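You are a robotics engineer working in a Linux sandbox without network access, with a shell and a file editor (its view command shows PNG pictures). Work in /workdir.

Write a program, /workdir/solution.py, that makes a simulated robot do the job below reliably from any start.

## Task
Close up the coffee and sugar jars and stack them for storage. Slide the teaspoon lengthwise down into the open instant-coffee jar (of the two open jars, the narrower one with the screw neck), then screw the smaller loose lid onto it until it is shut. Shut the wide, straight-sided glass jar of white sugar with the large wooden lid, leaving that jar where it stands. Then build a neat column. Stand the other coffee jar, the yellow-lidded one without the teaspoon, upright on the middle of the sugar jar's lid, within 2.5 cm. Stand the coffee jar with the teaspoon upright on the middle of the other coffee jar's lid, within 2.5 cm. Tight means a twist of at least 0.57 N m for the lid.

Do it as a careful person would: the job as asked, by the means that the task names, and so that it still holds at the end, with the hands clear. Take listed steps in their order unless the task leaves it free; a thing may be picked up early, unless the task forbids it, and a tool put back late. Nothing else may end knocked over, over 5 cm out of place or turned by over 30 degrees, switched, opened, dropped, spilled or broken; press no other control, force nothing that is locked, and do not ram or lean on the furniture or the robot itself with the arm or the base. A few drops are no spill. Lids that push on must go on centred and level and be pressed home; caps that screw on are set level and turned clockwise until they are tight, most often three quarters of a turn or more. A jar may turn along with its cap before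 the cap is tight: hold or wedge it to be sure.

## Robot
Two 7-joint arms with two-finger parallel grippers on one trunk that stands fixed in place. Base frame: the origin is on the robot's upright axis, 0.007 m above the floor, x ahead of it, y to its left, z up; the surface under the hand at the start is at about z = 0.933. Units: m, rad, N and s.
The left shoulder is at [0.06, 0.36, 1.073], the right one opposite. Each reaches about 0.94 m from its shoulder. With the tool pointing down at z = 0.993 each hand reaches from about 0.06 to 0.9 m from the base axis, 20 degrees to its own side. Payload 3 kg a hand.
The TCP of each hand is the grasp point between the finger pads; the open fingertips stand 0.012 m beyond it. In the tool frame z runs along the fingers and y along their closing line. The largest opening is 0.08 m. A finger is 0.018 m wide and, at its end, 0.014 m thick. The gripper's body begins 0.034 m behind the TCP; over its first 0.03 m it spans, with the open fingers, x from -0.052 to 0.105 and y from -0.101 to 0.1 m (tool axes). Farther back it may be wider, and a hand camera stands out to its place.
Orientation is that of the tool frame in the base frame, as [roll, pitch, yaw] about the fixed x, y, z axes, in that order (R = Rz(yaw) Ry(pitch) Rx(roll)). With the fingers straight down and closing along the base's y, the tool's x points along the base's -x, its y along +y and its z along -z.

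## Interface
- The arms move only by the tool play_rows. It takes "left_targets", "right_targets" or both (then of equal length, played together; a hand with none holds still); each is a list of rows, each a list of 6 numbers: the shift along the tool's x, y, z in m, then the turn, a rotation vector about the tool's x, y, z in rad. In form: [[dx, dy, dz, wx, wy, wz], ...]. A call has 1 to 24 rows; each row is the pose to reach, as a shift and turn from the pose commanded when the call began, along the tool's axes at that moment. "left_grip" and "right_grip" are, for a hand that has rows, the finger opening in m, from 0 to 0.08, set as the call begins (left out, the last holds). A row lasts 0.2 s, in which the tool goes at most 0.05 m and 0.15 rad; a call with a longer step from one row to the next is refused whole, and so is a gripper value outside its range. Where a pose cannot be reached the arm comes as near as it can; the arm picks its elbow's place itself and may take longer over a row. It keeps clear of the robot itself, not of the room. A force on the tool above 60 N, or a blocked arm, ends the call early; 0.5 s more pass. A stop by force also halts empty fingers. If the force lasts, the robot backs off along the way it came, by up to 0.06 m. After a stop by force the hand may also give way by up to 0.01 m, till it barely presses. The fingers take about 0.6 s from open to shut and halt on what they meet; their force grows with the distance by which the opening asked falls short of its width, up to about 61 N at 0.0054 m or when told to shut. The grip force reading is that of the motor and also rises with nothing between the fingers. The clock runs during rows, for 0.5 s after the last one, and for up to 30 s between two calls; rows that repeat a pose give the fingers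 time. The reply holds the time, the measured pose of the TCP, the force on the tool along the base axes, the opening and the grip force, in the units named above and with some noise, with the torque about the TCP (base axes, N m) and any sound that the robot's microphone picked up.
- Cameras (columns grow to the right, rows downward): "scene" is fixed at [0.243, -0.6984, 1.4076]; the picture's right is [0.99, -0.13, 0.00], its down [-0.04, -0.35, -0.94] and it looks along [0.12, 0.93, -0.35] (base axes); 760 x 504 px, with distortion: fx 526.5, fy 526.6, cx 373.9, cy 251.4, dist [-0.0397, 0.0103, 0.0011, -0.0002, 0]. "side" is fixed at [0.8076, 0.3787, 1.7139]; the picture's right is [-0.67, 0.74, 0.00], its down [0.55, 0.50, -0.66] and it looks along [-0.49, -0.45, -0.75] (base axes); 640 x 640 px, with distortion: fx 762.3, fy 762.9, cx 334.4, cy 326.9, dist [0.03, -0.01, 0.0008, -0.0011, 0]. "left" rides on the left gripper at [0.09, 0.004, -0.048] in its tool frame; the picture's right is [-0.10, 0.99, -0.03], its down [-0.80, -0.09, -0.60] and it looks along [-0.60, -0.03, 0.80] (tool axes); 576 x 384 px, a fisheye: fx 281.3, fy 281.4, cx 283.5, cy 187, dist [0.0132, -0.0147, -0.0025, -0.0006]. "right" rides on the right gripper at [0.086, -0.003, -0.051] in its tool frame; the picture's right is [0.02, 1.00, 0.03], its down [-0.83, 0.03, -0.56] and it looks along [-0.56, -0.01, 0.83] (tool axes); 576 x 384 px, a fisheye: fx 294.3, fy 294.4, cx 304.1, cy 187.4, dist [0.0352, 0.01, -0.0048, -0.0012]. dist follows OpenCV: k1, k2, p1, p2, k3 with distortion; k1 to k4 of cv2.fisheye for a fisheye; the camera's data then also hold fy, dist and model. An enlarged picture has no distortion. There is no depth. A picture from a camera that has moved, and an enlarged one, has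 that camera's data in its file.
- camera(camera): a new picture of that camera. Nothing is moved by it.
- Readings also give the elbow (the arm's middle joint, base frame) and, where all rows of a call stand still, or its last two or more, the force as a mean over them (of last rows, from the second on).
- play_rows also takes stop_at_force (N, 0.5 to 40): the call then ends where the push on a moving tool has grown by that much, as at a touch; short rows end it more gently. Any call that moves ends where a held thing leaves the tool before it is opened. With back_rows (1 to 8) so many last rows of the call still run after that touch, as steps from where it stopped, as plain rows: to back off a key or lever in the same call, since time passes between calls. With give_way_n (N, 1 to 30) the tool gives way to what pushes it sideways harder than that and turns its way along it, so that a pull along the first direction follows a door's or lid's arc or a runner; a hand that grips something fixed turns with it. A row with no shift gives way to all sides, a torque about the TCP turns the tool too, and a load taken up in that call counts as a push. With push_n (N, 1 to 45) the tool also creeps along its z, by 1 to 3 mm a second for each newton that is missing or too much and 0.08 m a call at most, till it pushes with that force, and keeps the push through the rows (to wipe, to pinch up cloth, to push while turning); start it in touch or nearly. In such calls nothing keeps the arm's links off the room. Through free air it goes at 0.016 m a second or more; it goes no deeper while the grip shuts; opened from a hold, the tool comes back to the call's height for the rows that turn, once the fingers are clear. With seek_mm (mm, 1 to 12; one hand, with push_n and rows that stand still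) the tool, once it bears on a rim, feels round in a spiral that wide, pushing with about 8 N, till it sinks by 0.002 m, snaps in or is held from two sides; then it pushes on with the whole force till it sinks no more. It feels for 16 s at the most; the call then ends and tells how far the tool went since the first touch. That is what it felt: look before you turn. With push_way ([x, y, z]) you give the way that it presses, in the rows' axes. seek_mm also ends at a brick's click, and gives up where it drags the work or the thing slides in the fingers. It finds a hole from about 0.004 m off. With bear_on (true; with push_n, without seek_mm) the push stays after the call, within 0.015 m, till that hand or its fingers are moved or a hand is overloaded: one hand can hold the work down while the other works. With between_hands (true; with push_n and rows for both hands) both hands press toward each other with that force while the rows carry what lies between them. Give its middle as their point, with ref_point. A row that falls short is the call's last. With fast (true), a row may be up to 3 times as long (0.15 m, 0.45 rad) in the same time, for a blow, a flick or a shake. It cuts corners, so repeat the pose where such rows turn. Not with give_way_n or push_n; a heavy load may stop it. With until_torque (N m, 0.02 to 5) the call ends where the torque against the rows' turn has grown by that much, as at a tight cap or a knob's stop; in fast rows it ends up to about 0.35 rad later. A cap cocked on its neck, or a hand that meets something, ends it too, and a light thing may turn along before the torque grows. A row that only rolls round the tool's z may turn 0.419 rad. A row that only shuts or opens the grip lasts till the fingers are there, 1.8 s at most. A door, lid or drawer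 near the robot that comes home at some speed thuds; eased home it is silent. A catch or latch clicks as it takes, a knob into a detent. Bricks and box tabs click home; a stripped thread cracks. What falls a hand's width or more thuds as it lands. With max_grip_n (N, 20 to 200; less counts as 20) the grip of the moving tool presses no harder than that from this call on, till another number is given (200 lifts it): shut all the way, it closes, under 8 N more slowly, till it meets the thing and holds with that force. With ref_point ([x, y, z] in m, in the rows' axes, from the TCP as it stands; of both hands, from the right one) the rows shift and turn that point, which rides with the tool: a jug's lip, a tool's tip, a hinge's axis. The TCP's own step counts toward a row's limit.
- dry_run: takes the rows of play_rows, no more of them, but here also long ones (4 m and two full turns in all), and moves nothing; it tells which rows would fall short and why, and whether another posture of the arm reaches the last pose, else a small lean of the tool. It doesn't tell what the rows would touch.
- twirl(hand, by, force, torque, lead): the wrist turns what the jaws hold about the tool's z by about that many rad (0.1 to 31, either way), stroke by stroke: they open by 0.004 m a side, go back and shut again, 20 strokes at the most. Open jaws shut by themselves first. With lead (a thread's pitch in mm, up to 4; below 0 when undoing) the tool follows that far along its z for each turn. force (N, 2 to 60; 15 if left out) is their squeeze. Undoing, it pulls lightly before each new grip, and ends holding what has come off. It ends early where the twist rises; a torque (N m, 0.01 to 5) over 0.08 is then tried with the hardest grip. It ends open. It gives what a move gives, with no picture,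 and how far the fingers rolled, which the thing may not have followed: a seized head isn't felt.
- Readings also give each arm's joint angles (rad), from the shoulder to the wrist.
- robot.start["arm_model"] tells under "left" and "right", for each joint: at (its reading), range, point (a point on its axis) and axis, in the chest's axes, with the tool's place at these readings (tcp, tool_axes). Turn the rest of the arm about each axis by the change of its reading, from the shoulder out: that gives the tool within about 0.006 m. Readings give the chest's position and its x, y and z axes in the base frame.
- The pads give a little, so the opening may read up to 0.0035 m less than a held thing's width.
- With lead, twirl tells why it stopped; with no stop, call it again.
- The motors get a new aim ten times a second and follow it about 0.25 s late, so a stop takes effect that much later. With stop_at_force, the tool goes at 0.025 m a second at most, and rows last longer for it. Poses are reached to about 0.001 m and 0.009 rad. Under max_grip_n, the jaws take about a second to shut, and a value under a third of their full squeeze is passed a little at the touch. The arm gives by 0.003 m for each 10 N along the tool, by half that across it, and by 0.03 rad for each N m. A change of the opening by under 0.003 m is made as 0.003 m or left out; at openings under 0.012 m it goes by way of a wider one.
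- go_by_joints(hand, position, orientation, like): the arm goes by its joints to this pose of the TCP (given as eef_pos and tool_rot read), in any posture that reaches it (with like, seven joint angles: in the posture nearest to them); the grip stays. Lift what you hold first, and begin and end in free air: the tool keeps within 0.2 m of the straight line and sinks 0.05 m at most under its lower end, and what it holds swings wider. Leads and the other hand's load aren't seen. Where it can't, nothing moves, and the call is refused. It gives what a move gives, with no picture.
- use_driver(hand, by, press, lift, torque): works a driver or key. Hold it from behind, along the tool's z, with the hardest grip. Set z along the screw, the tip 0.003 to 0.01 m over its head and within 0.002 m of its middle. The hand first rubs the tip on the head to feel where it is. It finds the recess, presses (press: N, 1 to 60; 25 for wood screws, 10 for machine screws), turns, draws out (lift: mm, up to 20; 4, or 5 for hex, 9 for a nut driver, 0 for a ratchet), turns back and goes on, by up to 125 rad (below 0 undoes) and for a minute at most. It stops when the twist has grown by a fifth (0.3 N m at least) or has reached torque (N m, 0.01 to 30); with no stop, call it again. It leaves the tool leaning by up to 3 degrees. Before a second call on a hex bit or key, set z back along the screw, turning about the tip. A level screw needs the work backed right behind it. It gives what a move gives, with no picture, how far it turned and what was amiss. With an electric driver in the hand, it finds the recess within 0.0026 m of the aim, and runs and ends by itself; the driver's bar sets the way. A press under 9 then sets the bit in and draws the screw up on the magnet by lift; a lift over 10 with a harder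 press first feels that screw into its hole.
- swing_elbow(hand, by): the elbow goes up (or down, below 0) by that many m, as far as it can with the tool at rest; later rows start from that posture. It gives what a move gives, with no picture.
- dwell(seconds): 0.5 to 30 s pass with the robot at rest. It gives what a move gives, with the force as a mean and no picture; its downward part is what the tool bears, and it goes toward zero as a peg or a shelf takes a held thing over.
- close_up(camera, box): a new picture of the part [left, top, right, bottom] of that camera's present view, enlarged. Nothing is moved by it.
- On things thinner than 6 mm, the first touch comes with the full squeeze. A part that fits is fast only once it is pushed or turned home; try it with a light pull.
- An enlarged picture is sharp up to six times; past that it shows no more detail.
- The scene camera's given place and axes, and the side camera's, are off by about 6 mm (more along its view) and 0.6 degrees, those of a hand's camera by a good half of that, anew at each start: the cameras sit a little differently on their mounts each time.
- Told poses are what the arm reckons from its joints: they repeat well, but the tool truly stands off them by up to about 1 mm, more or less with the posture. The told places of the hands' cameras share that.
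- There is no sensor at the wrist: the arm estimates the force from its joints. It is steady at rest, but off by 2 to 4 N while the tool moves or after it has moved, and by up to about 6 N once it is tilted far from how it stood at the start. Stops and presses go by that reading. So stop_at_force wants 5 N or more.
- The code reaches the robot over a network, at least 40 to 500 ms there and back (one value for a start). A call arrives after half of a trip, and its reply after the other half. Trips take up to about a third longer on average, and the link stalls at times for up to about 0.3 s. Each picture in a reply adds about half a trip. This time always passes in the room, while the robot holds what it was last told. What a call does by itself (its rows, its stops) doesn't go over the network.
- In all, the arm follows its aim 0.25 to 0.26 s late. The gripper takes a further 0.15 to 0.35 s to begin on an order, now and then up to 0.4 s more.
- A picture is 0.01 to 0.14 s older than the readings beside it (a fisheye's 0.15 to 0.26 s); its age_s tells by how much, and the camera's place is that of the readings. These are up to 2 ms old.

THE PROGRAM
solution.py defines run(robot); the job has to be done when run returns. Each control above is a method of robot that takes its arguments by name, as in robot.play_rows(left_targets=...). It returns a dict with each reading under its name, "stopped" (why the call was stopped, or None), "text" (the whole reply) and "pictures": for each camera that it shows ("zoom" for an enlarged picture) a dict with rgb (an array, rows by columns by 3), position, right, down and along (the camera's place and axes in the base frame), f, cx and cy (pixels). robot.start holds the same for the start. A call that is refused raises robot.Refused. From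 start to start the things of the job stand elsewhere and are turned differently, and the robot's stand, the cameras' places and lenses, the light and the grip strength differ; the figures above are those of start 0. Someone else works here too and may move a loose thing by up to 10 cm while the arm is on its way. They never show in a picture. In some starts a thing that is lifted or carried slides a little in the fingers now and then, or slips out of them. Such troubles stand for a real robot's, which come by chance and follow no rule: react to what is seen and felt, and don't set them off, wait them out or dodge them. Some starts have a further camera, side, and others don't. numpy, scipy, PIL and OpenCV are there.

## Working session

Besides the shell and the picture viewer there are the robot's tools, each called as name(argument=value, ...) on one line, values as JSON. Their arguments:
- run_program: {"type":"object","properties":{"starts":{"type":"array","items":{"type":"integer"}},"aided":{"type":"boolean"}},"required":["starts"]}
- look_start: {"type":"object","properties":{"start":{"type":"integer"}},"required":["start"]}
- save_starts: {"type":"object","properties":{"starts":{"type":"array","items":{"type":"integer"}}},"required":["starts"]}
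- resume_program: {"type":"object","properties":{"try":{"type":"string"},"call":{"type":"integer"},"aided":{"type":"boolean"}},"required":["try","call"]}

Start 0 reads:
t: 0.0
left_eef_pos: [0.4316, 0.2214, 1.418]
left_tool_rot: [-3.142, 0.0, -3.141]
left_contact_force: [0.0, 0.0, 0.0]
left_torque: [0.0, 0.0, 0.0]
left_finger_gap: 0.0799
left_finger_force: 0.2
left_joint angles: [0.157, -0.298, 0.143, 1.464, 0.045, 1.972, 0.312]
left_elbow: [0.0431, 0.3511, 1.399]
right_eef_pos: [0.471, -0.1165, 1.3539]
right_tool_rot: [-3.142, 0.0, 3.141]
right_contact_force: [0.0, 0.0, 0.0]
right_torque: [0.0, 0.0, 0.0]
right_finger_gap: 0.0799
right_finger_force: 0.0
right_joint angles: [0.408, -0.157, 0.108, 1.51, 0.017, 1.787, 0.52]
right_elbow: [0.085, -0.339, 1.398]
chest position: [-0.0001, -0.0002, 1.073]
chest axes: [[1.0, 0.0, 0.0], [0.0, 1.0, 0.0], [0.0, 0.0, 1.0]]
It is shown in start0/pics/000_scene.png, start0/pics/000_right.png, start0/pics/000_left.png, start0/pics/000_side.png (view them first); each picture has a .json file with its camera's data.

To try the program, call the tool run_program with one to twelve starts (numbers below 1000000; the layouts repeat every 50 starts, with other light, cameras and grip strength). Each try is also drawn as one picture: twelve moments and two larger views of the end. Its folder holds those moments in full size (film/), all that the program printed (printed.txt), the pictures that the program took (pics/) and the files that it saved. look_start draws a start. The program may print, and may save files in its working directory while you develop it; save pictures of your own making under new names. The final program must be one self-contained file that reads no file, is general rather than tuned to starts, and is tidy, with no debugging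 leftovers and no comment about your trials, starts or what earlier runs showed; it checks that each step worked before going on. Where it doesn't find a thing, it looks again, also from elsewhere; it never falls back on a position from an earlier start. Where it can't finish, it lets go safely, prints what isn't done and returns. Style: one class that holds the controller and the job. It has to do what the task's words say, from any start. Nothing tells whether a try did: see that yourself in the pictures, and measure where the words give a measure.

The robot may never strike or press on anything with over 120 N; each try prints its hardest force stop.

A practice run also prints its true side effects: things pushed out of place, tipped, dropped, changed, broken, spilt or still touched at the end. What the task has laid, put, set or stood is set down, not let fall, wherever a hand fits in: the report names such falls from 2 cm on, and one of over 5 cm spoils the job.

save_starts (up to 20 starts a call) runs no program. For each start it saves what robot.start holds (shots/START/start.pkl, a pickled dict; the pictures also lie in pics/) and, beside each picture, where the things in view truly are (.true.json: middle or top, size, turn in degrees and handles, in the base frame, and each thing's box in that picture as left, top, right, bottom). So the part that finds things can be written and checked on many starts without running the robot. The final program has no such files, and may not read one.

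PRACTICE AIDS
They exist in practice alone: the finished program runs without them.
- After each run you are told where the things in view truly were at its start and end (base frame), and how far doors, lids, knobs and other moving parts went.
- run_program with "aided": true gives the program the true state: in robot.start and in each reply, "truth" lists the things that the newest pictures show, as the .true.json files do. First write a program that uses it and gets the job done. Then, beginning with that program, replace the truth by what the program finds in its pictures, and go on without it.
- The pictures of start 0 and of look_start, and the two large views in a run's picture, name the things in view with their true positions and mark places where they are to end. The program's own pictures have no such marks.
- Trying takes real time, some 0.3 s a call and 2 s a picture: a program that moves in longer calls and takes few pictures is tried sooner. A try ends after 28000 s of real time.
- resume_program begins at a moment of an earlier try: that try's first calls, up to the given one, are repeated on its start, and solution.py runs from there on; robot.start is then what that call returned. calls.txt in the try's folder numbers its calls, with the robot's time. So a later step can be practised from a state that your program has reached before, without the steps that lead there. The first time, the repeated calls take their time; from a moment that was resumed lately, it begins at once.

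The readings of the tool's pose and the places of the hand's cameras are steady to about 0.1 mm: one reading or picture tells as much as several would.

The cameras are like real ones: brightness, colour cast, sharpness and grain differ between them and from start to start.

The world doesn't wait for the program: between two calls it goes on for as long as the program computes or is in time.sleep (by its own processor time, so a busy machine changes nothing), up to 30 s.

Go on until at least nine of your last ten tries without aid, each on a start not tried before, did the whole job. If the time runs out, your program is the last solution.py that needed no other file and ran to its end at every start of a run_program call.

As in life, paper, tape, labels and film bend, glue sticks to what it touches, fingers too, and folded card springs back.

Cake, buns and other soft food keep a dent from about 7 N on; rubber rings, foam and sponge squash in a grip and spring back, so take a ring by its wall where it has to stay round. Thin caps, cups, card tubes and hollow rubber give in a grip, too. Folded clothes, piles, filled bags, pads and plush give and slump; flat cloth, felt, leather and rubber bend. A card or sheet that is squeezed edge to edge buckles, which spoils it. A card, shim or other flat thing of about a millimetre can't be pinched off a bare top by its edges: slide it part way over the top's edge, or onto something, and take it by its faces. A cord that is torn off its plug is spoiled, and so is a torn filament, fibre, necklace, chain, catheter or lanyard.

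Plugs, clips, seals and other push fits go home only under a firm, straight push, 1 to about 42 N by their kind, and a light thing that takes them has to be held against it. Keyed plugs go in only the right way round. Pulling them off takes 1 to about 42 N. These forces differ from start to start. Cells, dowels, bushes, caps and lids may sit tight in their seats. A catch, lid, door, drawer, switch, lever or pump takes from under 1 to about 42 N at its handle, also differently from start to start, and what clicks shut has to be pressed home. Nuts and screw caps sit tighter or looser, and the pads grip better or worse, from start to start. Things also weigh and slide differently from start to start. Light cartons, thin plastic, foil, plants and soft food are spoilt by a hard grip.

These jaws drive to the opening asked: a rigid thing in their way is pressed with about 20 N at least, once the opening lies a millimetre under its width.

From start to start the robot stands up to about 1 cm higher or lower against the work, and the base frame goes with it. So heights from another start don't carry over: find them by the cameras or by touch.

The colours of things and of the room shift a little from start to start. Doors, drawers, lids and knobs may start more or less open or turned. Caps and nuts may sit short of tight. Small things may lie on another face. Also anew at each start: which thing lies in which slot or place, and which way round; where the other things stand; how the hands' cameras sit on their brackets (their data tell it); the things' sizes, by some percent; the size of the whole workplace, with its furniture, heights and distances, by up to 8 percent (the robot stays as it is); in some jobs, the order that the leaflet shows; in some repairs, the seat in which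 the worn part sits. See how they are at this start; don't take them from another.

```bash
cd /workdir && ls -laR . | head -50 && cat start0/pics/*.json && nproc && free -g && python3 -c "import cv2, numpy, scipy; print(cv2.__version__, numpy.__version__, scipy.__version__)"; pip list 2>/dev/null
```

```text
.:
total 16
drwxr-xr-x  4 agent agent 4096 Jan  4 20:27 .
drwxr-xr-x 22 root  root  4096 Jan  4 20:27 ..
drwxr-xr-x  2 agent agent 4096 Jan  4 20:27 pics
drwxr-xr-x  3 agent agent 4096 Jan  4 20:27 start0

./pics:
total 8
drwxr-xr-x 2 agent agent 4096 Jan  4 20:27 .
drwxr-xr-x 4 agent agent 4096 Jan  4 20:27 ..

./start0:
total 12
drwxr-xr-x 3 agent agent 4096 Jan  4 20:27 .
drwxr-xr-x 4 agent agent 4096 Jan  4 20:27 ..
drwxr-xr-x 2 agent agent 4096 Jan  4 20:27 pics

./start0/pics:
total 1676
drwxr-xr-x 2 agent agent   4096 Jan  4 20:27 .
drwxr-xr-x 3 agent agent   4096 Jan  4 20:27 ..
-rw-r--r-- 1 agent agent    276 Jan  1  1970 000_left.json
-rw-r--r-- 1 agent agent 293037 Jan  1  1970 000_left.png
-rw-r--r-- 1 agent agent    273 Jan  1  1970 000_right.json
-rw-r--r-- 1 agent agent 355639 Jan  1  1970 000_right.png
-rw-r--r-- 1 agent agent    273 Jan  1  1970 000_scene.json
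-rw-r--r-- 1 agent agent 559869 Jan  1  1970 000_scene.png
-rw-r--r-- 1 agent agent    273 Jan  1  1970 000_side.json
-rw-r--r-- 1 agent agent 477817 Jan  1  1970 000_side.png
{"position": [0.3415, 0.2248, 1.4661], "right": [0.0954, 0.995, 0.0292], "down": [0.7957, -0.0938, 0.5984], "along": [0.5982, -0.0339, -0.8007], "f": 281.3, "cx": 283.5, "cy": 187.0, "fy": 281.4, "dist": [0.0132, -0.0147, -0.0025, -0.0006], "model": "fisheye", "age_s": 0.217}{"position": [0.3856, -0.1191, 1.4043], "right": [-0.0166, 0.9994, -0.0306], "down": [0.828, 0.031, 0.5598], "along": [0.5605, -0.016, -0.8281], "f": 294.3, "cx": 304.1, "cy": 187.4, "fy": 294.4, "dist": [0.0352, 0.01, -0.0048, -0.0012], "model": "fisheye", "age_s": 0.191}{"position": [0.243, -0.6984, 1.4076], "right": [0.992, -0.126, 0.0], "down": [-0.0439, -0.346, -0.9372], "along": [0.118, 0.9297, -0.3488], "f": 526.5, "cx": 373.9, "cy": 251.4, "fy": 526.6, "dist": [-0.0397, 0.0103, 0.0011, -0.0002, 0], "model": "radial", "age_s": 0.041}{"position": [0.8076, 0.3787, 1.7139], "right": [-0.6729, 0.7397, 0.0], "down": [0.5538, 0.5038, -0.6629], "along": [-0.4904, -0.4461, -0.7487], "f": 762.3, "cx": 334.4, "cy": 326.9, "fy": 762.9, "dist": [0.03, -0.01, 0.0008, -0.0011, 0], "model": "radial", "age_s": 0.034}2
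               total        used        free      shared  buff/cache   available
Mem:               3           0           3           0           0           3
Swap:              0           0           0
4.12.0 2.3.5 1.16.1
```

View /workdir/start0/pics/000_scene.png

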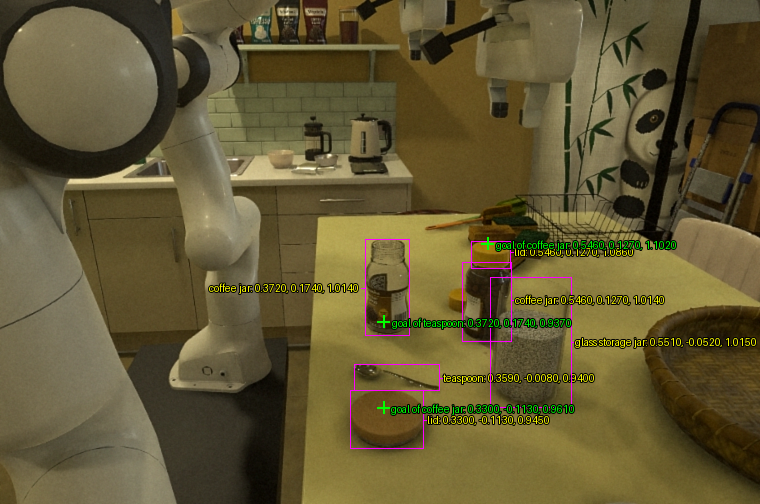

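View /workdir/start0/pics/000_side.png

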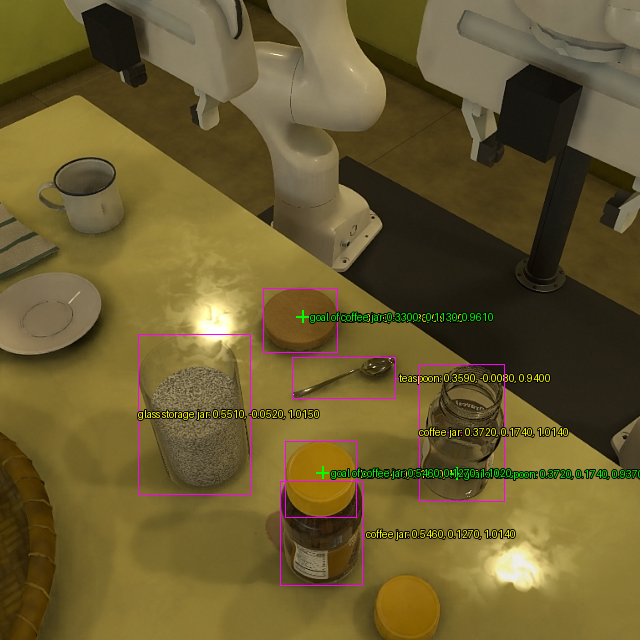

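View /workdir/start0/pics/000_right.png

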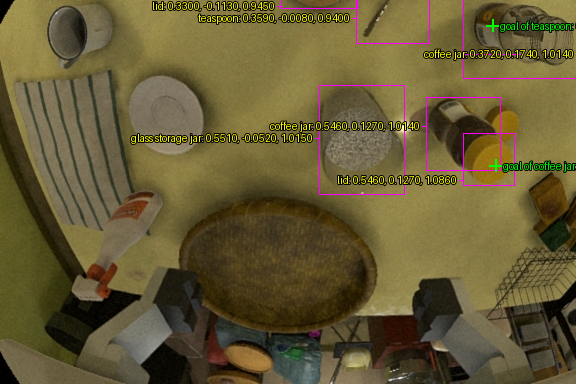

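View /workdir/start0/pics/000_left.png

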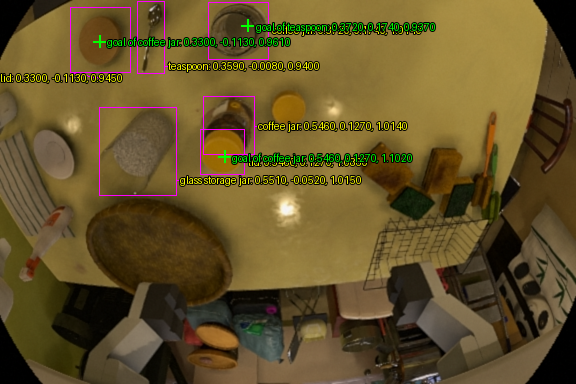

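save_starts(starts=[0,1,2,3,4,5,6,7,8,9,10,11,12,13,14,15,16,17,18,19])

```text
shots/0: start.pkl, pics/000_scene.true.json, pics/000_right.true.json, pics/000_left.true.json, pics/000_side.true.json
shots/1: start.pkl, pics/000_scene.true.json, pics/000_right.true.json, pics/000_left.true.json, pics/000_side.true.json
shots/2: start.pkl, pics/000_scene.true.json, pics/000_right.true.json, pics/000_left.true.json, pics/000_side.true.json
shots/3: start.pkl, pics/000_scene.true.json, pics/000_right.true.json, pics/000_left.true.json, pics/000_side.true.json
shots/4: start.pkl, pics/000_scene.true.json, pics/000_right.true.json, pics/000_left.true.json, pics/000_side.true.json
shots/5: start.pkl, pics/000_scene.true.json, pics/000_right.true.json, pics/000_left.true.json, pics/000_side.true.json
shots/6: start.pkl, pics/000_scene.true.json, pics/000_right.true.json, pics/000_left.true.json, pics/000_side.true.json
shots/7: start.pkl, pics/000_scene.true.json, pics/000_right.true.json, pics/000_left.true.json, pics/000_side.true.json
shots/8: start.pkl, pics/000_scene.true.json, pics/000_right.true.json, pics/000_left.true.json, pics/000_side.true.json
shots/9: start.pkl, pics/000_scene.true.json, pics/000_right.true.json, pics/000_left.true.json, pics/000_side.true.json
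shots/10: start.pkl, pics/000_scene.true.json, pics/000_right.true.json, pics/000_left.true.json, pics/000_side.true.json
shots/11: start.pkl, pics/000_scene.true.json, pics/000_right.true.json, pics/000_left.true.json, pics/000_side.true.json
shots/12: start.pkl, pics/000_scene.true.json, pics/000_right.true.json, pics/000_left.true.json, pics/000_side.true.json
shots/13: start.pkl, pics/000_scene.true.json, pics/000_right.true.json, pics/000_left.true.json, pics/000_side.true.json
shots/14: start.pkl, pics/000_scene.true.json, pics/000_right.true.json, pics/000_left.true.json, pics/000_side.true.json
shots/15: start.pkl, pics/000_scene.true.json, pics/000_right.true.json, pics/000_left.true.json, pics/000_side.true.json
shots/16: start.pkl, pics/000_scene.true.json, pics/000_right.true.json, pics/000_left.true.json, pics/000_side.true.json
shots/17: start.pkl, pics/000_scene.true.json, pics/000_right.true.json, pics/000_left.true.json, pics/000_side.true.json
shots/18: start.pkl, pics/000_scene.true.json, pics/000_right.true.json, pics/000_left.true.json, pics/000_side.true.json
shots/19: start.pkl, pics/000_scene.true.json, pics/000_right.true.json, pics/000_left.true.json, pics/000_side.true.json
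```

```bash
cd /workdir && ls shots/0 shots/0/pics && for c in scene side left right; do echo $c; cat shots/0/pics/000_$c.true.json; echo; done; python3 -c "
import pickle
d=pickle.load(open('shots/0/start.pkl','rb'))
for k,v in d.items():
    if k=='pictures':
        for c,p in v.items(): print(c,{a:(b if a!='rgb' else b.shape) for a,b in p.items()})
    else: print(k,v)
"
```

```text
shots/0:
pics
start.pkl

shots/0/pics:
000_left.json
000_left.png
000_left.true.json
000_right.json
000_right.png
000_right.true.json
000_scene.json
000_scene.png
000_scene.true.json
000_side.json
000_side.png
000_side.true.json
scene
{"time_s": 0.0, "things": [{"name": "teaspoon", "centre": [0.359, -0.008, 0.94], "size": [0.14, 0.029, 0.014], "yaw": 153.0, "tilt": 0, "foot_top_z": [0.933, 0.947], "handles": [[0.376, -0.017, 0.94]], "box": [354, 364, 439, 390]}, {"name": "coffee jar", "top": [0.372, 0.174, 0.937], "size": [0.055, 0.055], "yaw": -62.0}, {"name": "coffee jar", "centre": [0.372, 0.174, 1.014], "size": [0.08, 0.08, 0.163], "yaw": -62.0, "tilt": 0, "foot_top_z": [0.933, 1.096], "box": [365, 239, 409, 335]}, {"name": "glass storage jar", "centre": [0.551, -0.052, 1.015], "size": [0.1, 0.1, 0.164], "yaw": -87.0, "tilt": 0, "foot_top_z": [0.933, 1.097], "box": [490, 277, 571, 407]}, {"name": "coffee jar", "centre": [0.546, 0.127, 1.014], "size": [0.08, 0.08, 0.163], "yaw": -154.0, "tilt": 0, "foot_top_z": [0.933, 1.096], "box": [462, 262, 511, 341]}, {"name": "lid", "centre": [0.33, -0.113, 0.945], "size": [0.1, 0.1, 0.025], "yaw": -89.0, "tilt": 0, "foot_top_z": [0.933, 0.958], "box": [350, 390, 423, 448]}, {"name": "lid", "centre": [0.546, 0.127, 1.086], "size": [0.066, 0.065, 0.026], "yaw": -154.0, "tilt": 0, "foot_top_z": [1.073, 1.099], "box": [471, 241, 510, 268]}]}
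side
{"time_s": 0.0, "things": [{"name": "teaspoon", "centre": [0.359, -0.008, 0.94], "size": [0.14, 0.029, 0.014], "yaw": 153.0, "tilt": 0, "foot_top_z": [0.933, 0.947], "handles": [[0.376, -0.017, 0.94]], "box": [292, 357, 395, 398]}, {"name": "coffee jar", "top": [0.372, 0.174, 0.937], "size": [0.055, 0.055], "yaw": -62.0}, {"name": "coffee jar", "centre": [0.372, 0.174, 1.014], "size": [0.08, 0.08, 0.163], "yaw": -62.0, "tilt": 0, "foot_top_z": [0.933, 1.096], "box": [419, 364, 504, 501]}, {"name": "glass storage jar", "centre": [0.551, -0.052, 1.015], "size": [0.1, 0.1, 0.164], "yaw": -87.0, "tilt": 0, "foot_top_z": [0.933, 1.097], "box": [138, 334, 250, 494]}, {"name": "coffee jar", "centre": [0.546, 0.127, 1.014], "size": [0.08, 0.08, 0.163], "yaw": -154.0, "tilt": 0, "foot_top_z": [0.933, 1.096], "box": [280, 481, 362, 585]}, {"name": "lid", "centre": [0.33, -0.113, 0.945], "size": [0.1, 0.1, 0.025], "yaw": -89.0, "tilt": 0, "foot_top_z": [0.933, 0.958], "box": [263, 288, 337, 352]}, {"name": "lid", "centre": [0.546, 0.127, 1.086], "size": [0.066, 0.065, 0.026], "yaw": -154.0, "tilt": 0, "foot_top_z": [1.073, 1.099], "box": [285, 441, 356, 517]}]}
left
{"time_s": 0.0, "things": [{"name": "teaspoon", "centre": [0.359, -0.008, 0.94], "size": [0.14, 0.029, 0.014], "yaw": 153.0, "tilt": 0, "foot_top_z": [0.933, 0.947], "handles": [[0.376, -0.017, 0.94]], "box": [137, 1, 164, 73]}, {"name": "coffee jar", "top": [0.372, 0.174, 0.937], "size": [0.055, 0.055], "yaw": -62.0}, {"name": "coffee jar", "centre": [0.372, 0.174, 1.014], "size": [0.08, 0.08, 0.163], "yaw": -62.0, "tilt": 0, "foot_top_z": [0.933, 1.096], "box": [208, 2, 268, 59]}, {"name": "glass storage jar", "centre": [0.551, -0.052, 1.015], "size": [0.1, 0.1, 0.164], "yaw": -87.0, "tilt": 0, "foot_top_z": [0.933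, 1.097], "box": [99, 107, 176, 195]}, {"name": "coffee jar", "centre": [0.546, 0.127, 1.014], "size": [0.08, 0.08, 0.163], "yaw": -154.0, "tilt": 0, "foot_top_z": [0.933, 1.096], "box": [203, 96, 254, 154]}, {"name": "lid", "centre": [0.33, -0.113, 0.945], "size": [0.1, 0.1, 0.025], "yaw": -89.0, "tilt": 0, "foot_top_z": [0.933, 0.958], "box": [70, 7, 130, 72]}, {"name": "lid", "centre": [0.546, 0.127, 1.086], "size": [0.066, 0.065, 0.026], "yaw": -154.0, "tilt": 0, "foot_top_z": [1.073, 1.099], "box": [200, 129, 244, 174]}]}
right
{"time_s": 0.0, "things": [{"name": "teaspoon", "centre": [0.359, -0.008, 0.94], "size": [0.14, 0.029, 0.014], "yaw": 153.0, "tilt": 0, "foot_top_z": [0.933, 0.947], "handles": [[0.376, -0.017, 0.94]], "box": [356, -46, 429, 43]}, {"name": "coffee jar", "top": [0.372, 0.174, 0.937], "size": [0.055, 0.055], "yaw": -62.0}, {"name": "coffee jar", "centre": [0.372, 0.174, 1.014], "size": [0.08, 0.08, 0.163], "yaw": -62.0, "tilt": 0, "foot_top_z": [0.933, 1.096], "box": [463, -13, 582, 78]}, {"name": "glass storage jar", "centre": [0.551, -0.052, 1.015], "size": [0.1, 0.1, 0.164], "yaw": -87.0, "tilt": 0, "foot_top_z": [0.933, 1.097], "box": [319, 85, 404, 194]}, {"name": "coffee jar", "centre": [0.546, 0.127, 1.014], "size": [0.08, 0.08, 0.163], "yaw": -154.0, "tilt": 0, "foot_top_z": [0.933, 1.096], "box": [426, 97, 500, 170]}, {"name": "lid", "centre": [0.33, -0.113, 0.945], "size": [0.1, 0.1, 0.025], "yaw": -89.0, "tilt": 0, "foot_top_z": [0.933, 0.958], "box": [281, -62, 357, 8]}, {"name": "lid", "centre": [0.546, 0.127, 1.086], "size": [0.066, 0.065, 0.026], "yaw": -154.0, "tilt": 0, "foot_top_z": [1.073, 1.099], "box": [463, 133, 514, 185]}]}
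stopped None
text t: 0.0
left_eef_pos: [0.4316, 0.2214, 1.418]
left_tool_rot: [-3.142, 0.0, -3.141]
left_contact_force: [0.0, 0.0, 0.0]
left_torque: [0.0, 0.0, 0.0]
left_finger_gap: 0.0799
left_finger_force: 0.2
left_joint angles: [0.157, -0.298, 0.143, 1.464, 0.045, 1.972, 0.312]
left_elbow: [0.0431, 0.3511, 1.399]
right_eef_pos: [0.471, -0.1165, 1.3539]
right_tool_rot: [-3.142, 0.0, 3.141]
right_contact_force: [0.0, 0.0, 0.0]
right_torque: [0.0, 0.0, 0.0]
right_finger_gap: 0.0799
right_finger_force: 0.0
right_joint angles: [0.408, -0.157, 0.108, 1.51, 0.017, 1.787, 0.52]
right_elbow: [0.085, -0.339, 1.398]
chest position: [-0.0001, -0.0002, 1.073]
chest axes: [[1.0, 0.0, 0.0], [0.0, 1.0, 0.0], [0.0, 0.0, 1.0]]
t 0.0
left_eef_pos [0.4316, 0.2214, 1.418]
left_tool_rot [-3.142, 0.0, -3.141]
left_contact_force [0.0, 0.0, 0.0]
left_torque [0.0, 0.0, 0.0]
left_finger_gap 0.0799
left_finger_force 0.2
left_joint angles [0.157, -0.298, 0.143, 1.464, 0.045, 1.972, 0.312]
left_elbow [0.0431, 0.3511, 1.399]
right_eef_pos [0.471, -0.1165, 1.3539]
right_tool_rot [-3.142, 0.0, 3.141]
right_contact_force [0.0, 0.0, 0.0]
right_torque [0.0, 0.0, 0.0]
right_finger_gap 0.0799
right_finger_force 0.0
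right_joint angles [0.408, -0.157, 0.108, 1.51, 0.017, 1.787, 0.52]
right_elbow [0.085, -0.339, 1.398]
chest position [-0.0001, -0.0002, 1.073]
chest axes [[1.0, 0.0, 0.0], [0.0, 1.0, 0.0], [0.0, 0.0, 1.0]]
scene {'position': array([ 0.243 , -0.6984,  1.4076]), 'right': array([ 0.992, -0.126,  0.   ]), 'down': array([-0.0439, -0.346 , -0.9372]), 'along': array([ 0.118 ,  0.9297, -0.3488]), 'f': 526.5, 'cx': 373.9, 'cy': 251.4, 'fy': 526.6, 'dist': array([-0.0397,  0.0103,  0.0011, -0.0002,  0.    ]), 'model': 'radial', 'age_s': 0.041, 'rgb': (504, 760, 3)}
right {'position': array([ 0.3856, -0.1191,  1.4043]), 'right': array([-0.0166,  0.9994, -0.0306]), 'down': array([0.828 , 0.031 , 0.5598]), 'along': array([ 0.5605, -0.016 , -0.8281]), 'f': 294.3, 'cx': 304.1, 'cy': 187.4, 'fy': 294.4, 'dist': array([ 0.0352,  0.01  , -0.0048, -0.0012]), 'model': 'fisheye', 'age_s': 0.191, 'rgb': (384, 576, 3)}
left {'position': array([0.3415, 0.2248, 1.4661]), 'right': array([0.0954, 0.995 , 0.0292]), 'down': array([ 0.7957, -0.0938,  0.5984]), 'along': array([ 0.5982, -0.0339, -0.8007]), 'f': 281.3, 'cx': 283.5, 'cy': 187.0, 'fy': 281.4, 'dist': array([ 0.0132, -0.0147, -0.0025, -0.0006]), 'model': 'fisheye', 'age_s': 0.217, 'rgb': (384, 576, 3)}
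side {'position': array([0.8076, 0.3787, 1.7139]), 'right': array([-0.6729,  0.7397,  0.    ]), 'down': array([ 0.5538,  0.5038, -0.6629]), 'along': array([-0.4904, -0.4461, -0.7487]), 'f': 762.3, 'cx': 334.4, 'cy': 326.9, 'fy': 762.9, 'dist': array([ 0.03  , -0.01  ,  0.0008, -0.0011,  0.    ]), 'model': 'radial', 'age_s': 0.034, 'rgb': (640, 640, 3)}
arm_model {'left': {'at': [0.15743, -0.29845, 0.14294, 1.46468, 0.0459, 1.97292, 0.31189], 'range': [[-2.86234, 2.86234], [-1.72788, 1.72788], [-2.86234, 2.86234], [0.10472, 3.03687], [-2.86234, 2.86234], [-0.57596, 3.12414], [-3.64774, 2.07694]], 'point': [[0.06, 0.36, 0.0], [0.06, 0.36, 0.0], [-0.0318, 0.3746, 0.302], [0.0434, 0.3507, 0.326], [0.3481, 0.2486, 0.5519], [0.3481, 0.2486, 0.5519], [0.4317, 0.2215, 0.4449]], 'axis': [[0.0, 0.0, -1.0], [0.1568, 0.9876, 0.0], [0.2905, -0.0461, -0.9558], [0.2896, 0.9562, 0.0419], [-0.8761, 0.2825, -0.3907], [0.307, 0.9517, -0.0003], [0.0008, 0.0001, 1.0]], 'slides': [False, False, False, False, False, False, False], 'tcp': [0.4317, 0.2215, 0.3449], 'tool_axes': [[-1.0, 0.0001, 0.0008], [0.0001, 1.0, -0.0001], [-0.0008, -0.0001, -1.0]]}, 'right': {'at': [0.40928, -0.15708, 0.10908, 1.51041, 0.01728, 1.78739, 0.52081], 'range': [[-2.86234, 2.86234], [-1.72788, 1.72788], [-2.86234, 2.86234], [0.10472, 3.03687], [-2.86234, 2.86234], [-0.57596, 3.12414], [-3.64774, 2.07694]], 'point': [[0.06, -0.36, 0.0], [0.06, -0.36, 0.0], [0.0147, -0.3797, 0.3121], [0.0854, -0.3392, 0.3249], [0.3946, -0.1602, 0.488], [0.3946, -0.1602, 0.488], [0.471, -0.1164, 0.381]], 'axis': [[0.0, 0.0, 1.0], [-0.3979, 0.9174, 0.0], [-0.1435, -0.0622, 0.9877], [-0.4942, 0.8692, -0.017], [0.8472, 0.4859, 0.2148], [-0.4975, 0.8675, -0.0001], [-0.0001, -0.0001, -1.0]], 'slides': [False, False, False, False, False, False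, False], 'tcp': [0.4709, -0.1164, 0.281], 'tool_axes': [[-1.0, 0.0001, 0.0001], [0.0001, 1.0, -0.0001], [-0.0001, -0.0001, -1.0]]}}
```

```bash
cd /workdir && mkdir -p dev view && cat > dev/montage.py <<'EOF'
import sys, pickle, numpy as np, cv2
def montage(imgs, cols, scale=1.0):
    h=max(i.shape[0] for i in imgs); w=max(i.shape[1] for i in imgs)
    rows=(len(imgs)+cols-1)//cols
    M=np.zeros((rows*h,cols*w,3),np.uint8)
    for k,i in enumerate(imgs):
        r,c=divmod(k,cols); M[r*h:r*h+i.shape[0],c*w:c*w+i.shape[1]]=i
    if scale!=1: M=cv2.resize(M,None,fx=scale,fy=scale,interpolation=cv2.INTER_AREA)
    return M
if __name__=='__main__':
    cam=sys.argv[1]; a,b=int(sys.argv[2]),int(sys.argv[3])
    imgs=[]
    for s in range(a,b):
        d=pickle.load(open(f'shots/{s}/start.pkl','rb'))
        if cam not in d['pictures']: continue
        i=d['pictures'][cam]['rgb'][:,:,::-1].copy()
        cv2.putText(i,str(s),(10,30),0,1,(0,0,255),2)
        imgs.append(i)
    cv2.imwrite(f'view/m_{cam}_{a}.jpg',montage(imgs,int(sys.argv[4]),float(sys.argv[5])),[1,92])
EOF
python3 dev/montage.py scene 0 12 3 0.8; python3 dev/montage.py side 0 12 4 0.75; python3 dev/montage.py left 0 12 3 1
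python3 - <<'EOF'
import json,pickle,glob
for s in range(20):
    d=pickle.load(open(f'/workdir/shots/{s}/start.pkl','rb'))
    th={}
    for f in glob.glob(f'/workdir/shots/{s}/pics/*.true.json'):
        for t in json.load(open(f))['things']:
            if 'centre' in t: th[(t['name'],tuple(t['centre']))]=t
    print(s,list(d['pictures']),d['left_eef_pos'],d['right_eef_pos'],'scene',d['pictures']['scene']['position'],'side',d['pictures'].get('side',{}).get('position'))
    for k,t in sorted(th.items()):
        print('    ',t['name'][:8],t['centre'],t['size'],t['yaw'],t['tilt'],t['foot_top_z'])
EOF
```

```text
0 ['scene', 'right', 'left', 'side'] [0.4316, 0.2214, 1.418] [0.471, -0.1165, 1.3539] scene [ 0.243  -0.6984  1.4076] side [0.8076 0.3787 1.7139]
     coffee j [0.372, 0.174, 1.014] [0.08, 0.08, 0.163] -62.0 0 [0.933, 1.096]
     coffee j [0.546, 0.127, 1.014] [0.08, 0.08, 0.163] -154.0 0 [0.933, 1.096]
     glass st [0.551, -0.052, 1.015] [0.1, 0.1, 0.164] -87.0 0 [0.933, 1.097]
     lid [0.33, -0.113, 0.945] [0.1, 0.1, 0.025] -89.0 0 [0.933, 0.958]
     lid [0.546, 0.127, 1.086] [0.066, 0.065, 0.026] -154.0 0 [1.073, 1.099]
     teaspoon [0.359, -0.008, 0.94] [0.14, 0.029, 0.014] 153.0 0 [0.933, 0.947]
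1 ['scene', 'right', 'left', 'side'] [0.4589, 0.1567, 1.3849] [0.434, -0.2168, 1.4095] scene [-0.0744 -0.0079  1.5215] side [ 0.1369 -0.6223  1.713 ]
     coffee j [0.374, 0.085, 1.018] [0.08, 0.08, 0.163] -93.0 0 [0.937, 1.1]
     coffee j [0.543, -0.032, 1.018] [0.08, 0.08, 0.163] -102.0 0 [0.937, 1.1]
     glass st [0.546, -0.233, 1.019] [0.1, 0.1, 0.164] -1.0 0 [0.937, 1.101]
     lid [0.323, -0.188, 0.95] [0.1, 0.1, 0.025] -93.0 0 [0.937, 0.962]
     lid [0.543, -0.032, 1.09] [0.066, 0.065, 0.026] -102.0 0 [1.077, 1.103]
     lid [0.556, 0.155, 0.95] [0.066, 0.065, 0.026] -95.0 0 [0.937, 0.963]
     teaspoon [0.31, -0.087, 0.944] [0.14, 0.029, 0.014] -22.0 0 [0.937, 0.951]
2 ['scene', 'right', 'left', 'side'] [0.3212, 0.0986, 1.4327] [0.5163, -0.2533, 1.3323] scene [0.8091 0.6019 1.3462] side [0.2517 0.6468 1.6123]
     coffee j [0.311, 0.105, 1.022] [0.08, 0.08, 0.163] 133.0 0 [0.94, 1.103]
     coffee j [0.527, 0.034, 1.022] [0.08, 0.08, 0.163] 0.0 0 [0.94, 1.103]
     glass st [0.569, -0.115, 1.022] [0.1, 0.1, 0.164] -86.0 0 [0.94, 1.104]
     lid [0.343, -0.189, 0.953] [0.1, 0.1, 0.025] -91.0 0 [0.94, 0.966]
     lid [0.527, 0.034, 1.094] [0.066, 0.065, 0.026] 0.0 0 [1.081, 1.107]
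     saucer [0.588, -0.311, 0.951] [0.161, 0.158, 0.021] -55.0 0 [0.94, 0.962]Traceback (most recent call last):
  File "<stdin>", line 10, in <module>
KeyError: 'size'
```

View /workdir/view/m_scene_0.jpg

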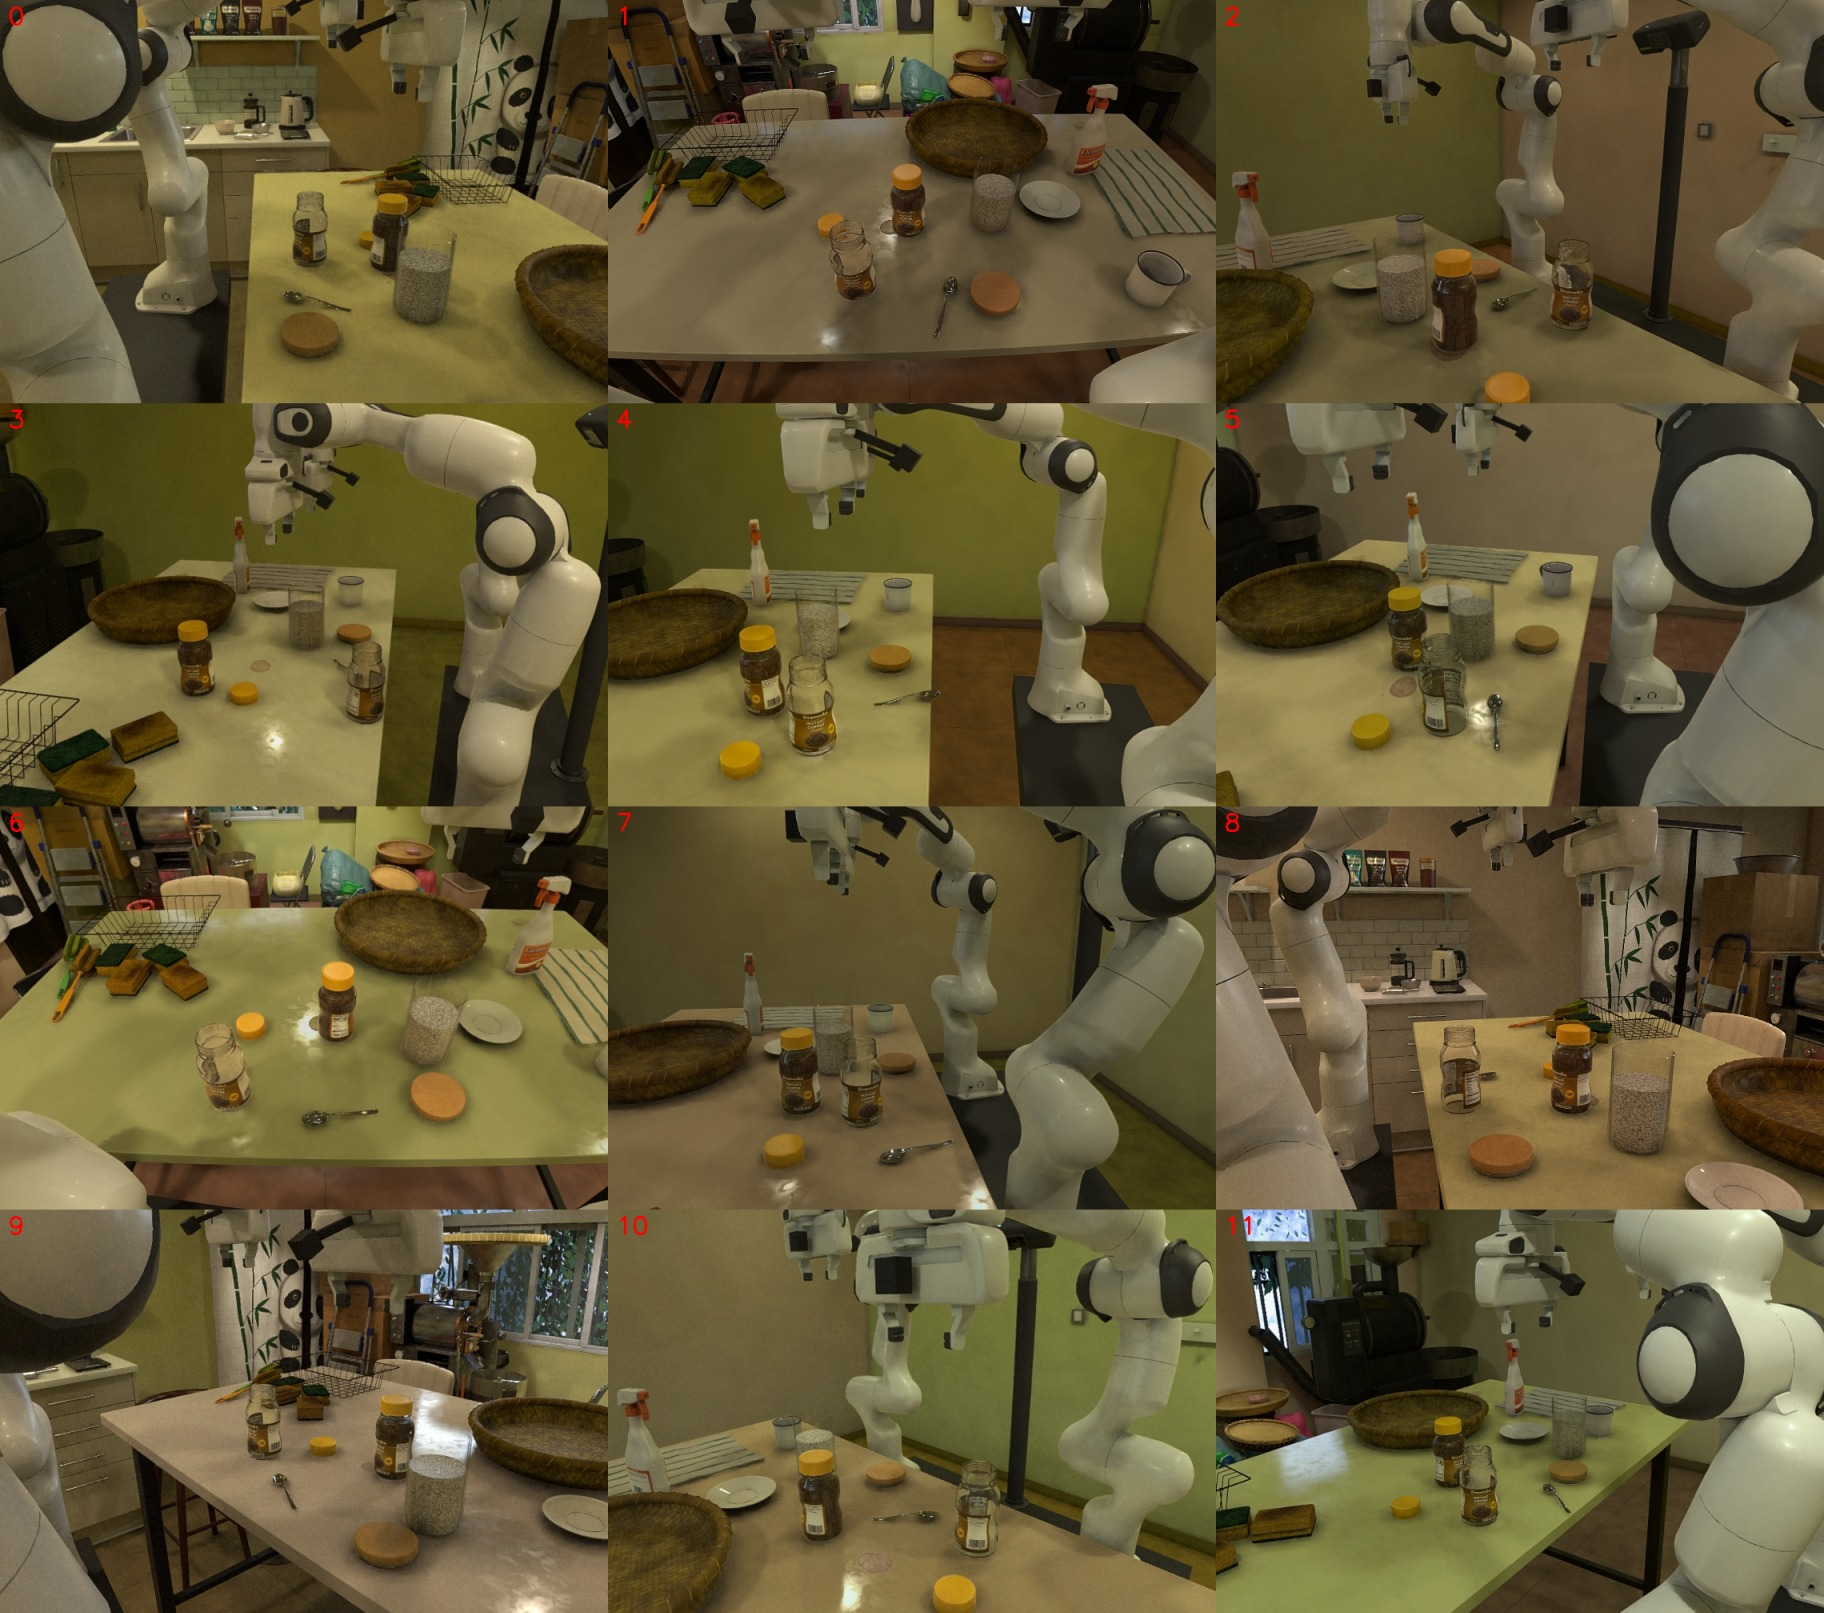

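save_starts(starts=[20,21,22,23,24,25,26,27,28,29,30,31,32,33,34,35,36,37,38,39])

```text
shots/20: start.pkl, pics/000_scene.true.json, pics/000_right.true.json, pics/000_left.true.json, pics/000_side.true.json
shots/21: start.pkl, pics/000_scene.true.json, pics/000_right.true.json, pics/000_left.true.json, pics/000_side.true.json
shots/22: start.pkl, pics/000_scene.true.json, pics/000_right.true.json, pics/000_left.true.json, pics/000_side.true.json
shots/23: start.pkl, pics/000_scene.true.json, pics/000_right.true.json, pics/000_left.true.json, pics/000_side.true.json
shots/24: start.pkl, pics/000_scene.true.json, pics/000_right.true.json, pics/000_left.true.json, pics/000_side.true.json
shots/25: start.pkl, pics/000_scene.true.json, pics/000_right.true.json, pics/000_left.true.json, pics/000_side.true.json
shots/26: start.pkl, pics/000_scene.true.json, pics/000_right.true.json, pics/000_left.true.json, pics/000_side.true.json
shots/27: start.pkl, pics/000_scene.true.json, pics/000_right.true.json, pics/000_left.true.json, pics/000_side.true.json
shots/28: start.pkl, pics/000_scene.true.json, pics/000_right.true.json, pics/000_left.true.json, pics/000_side.true.json
shots/29: start.pkl, pics/000_scene.true.json, pics/000_right.true.json, pics/000_left.true.json, pics/000_side.true.json
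shots/30: start.pkl, pics/000_scene.true.json, pics/000_right.true.json, pics/000_left.true.json, pics/000_side.true.json
shots/31: start.pkl, pics/000_scene.true.json, pics/000_right.true.json, pics/000_left.true.json, pics/000_side.true.json
shots/32: start.pkl, pics/000_scene.true.json, pics/000_right.true.json, pics/000_left.true.json, pics/000_side.true.json
shots/33: start.pkl, pics/000_scene.true.json, pics/000_right.true.json, pics/000_left.true.json, pics/000_side.true.json
shots/34: start.pkl, pics/000_scene.true.json, pics/000_right.true.json, pics/000_left.true.json, pics/000_side.true.json
shots/35: start.pkl, pics/000_scene.true.json, pics/000_right.true.json, pics/000_left.true.json, pics/000_side.true.json
shots/36: start.pkl, pics/000_scene.true.json, pics/000_right.true.json, pics/000_left.true.json, pics/000_side.true.json
shots/37: start.pkl, pics/000_scene.true.json, pics/000_right.true.json, pics/000_left.true.json, pics/000_side.true.json
shots/38: start.pkl, pics/000_scene.true.json, pics/000_right.true.json, pics/000_left.true.json, pics/000_side.true.json
shots/39: start.pkl, pics/000_scene.true.json, pics/000_right.true.json, pics/000_left.true.json, pics/000_side.true.json
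```

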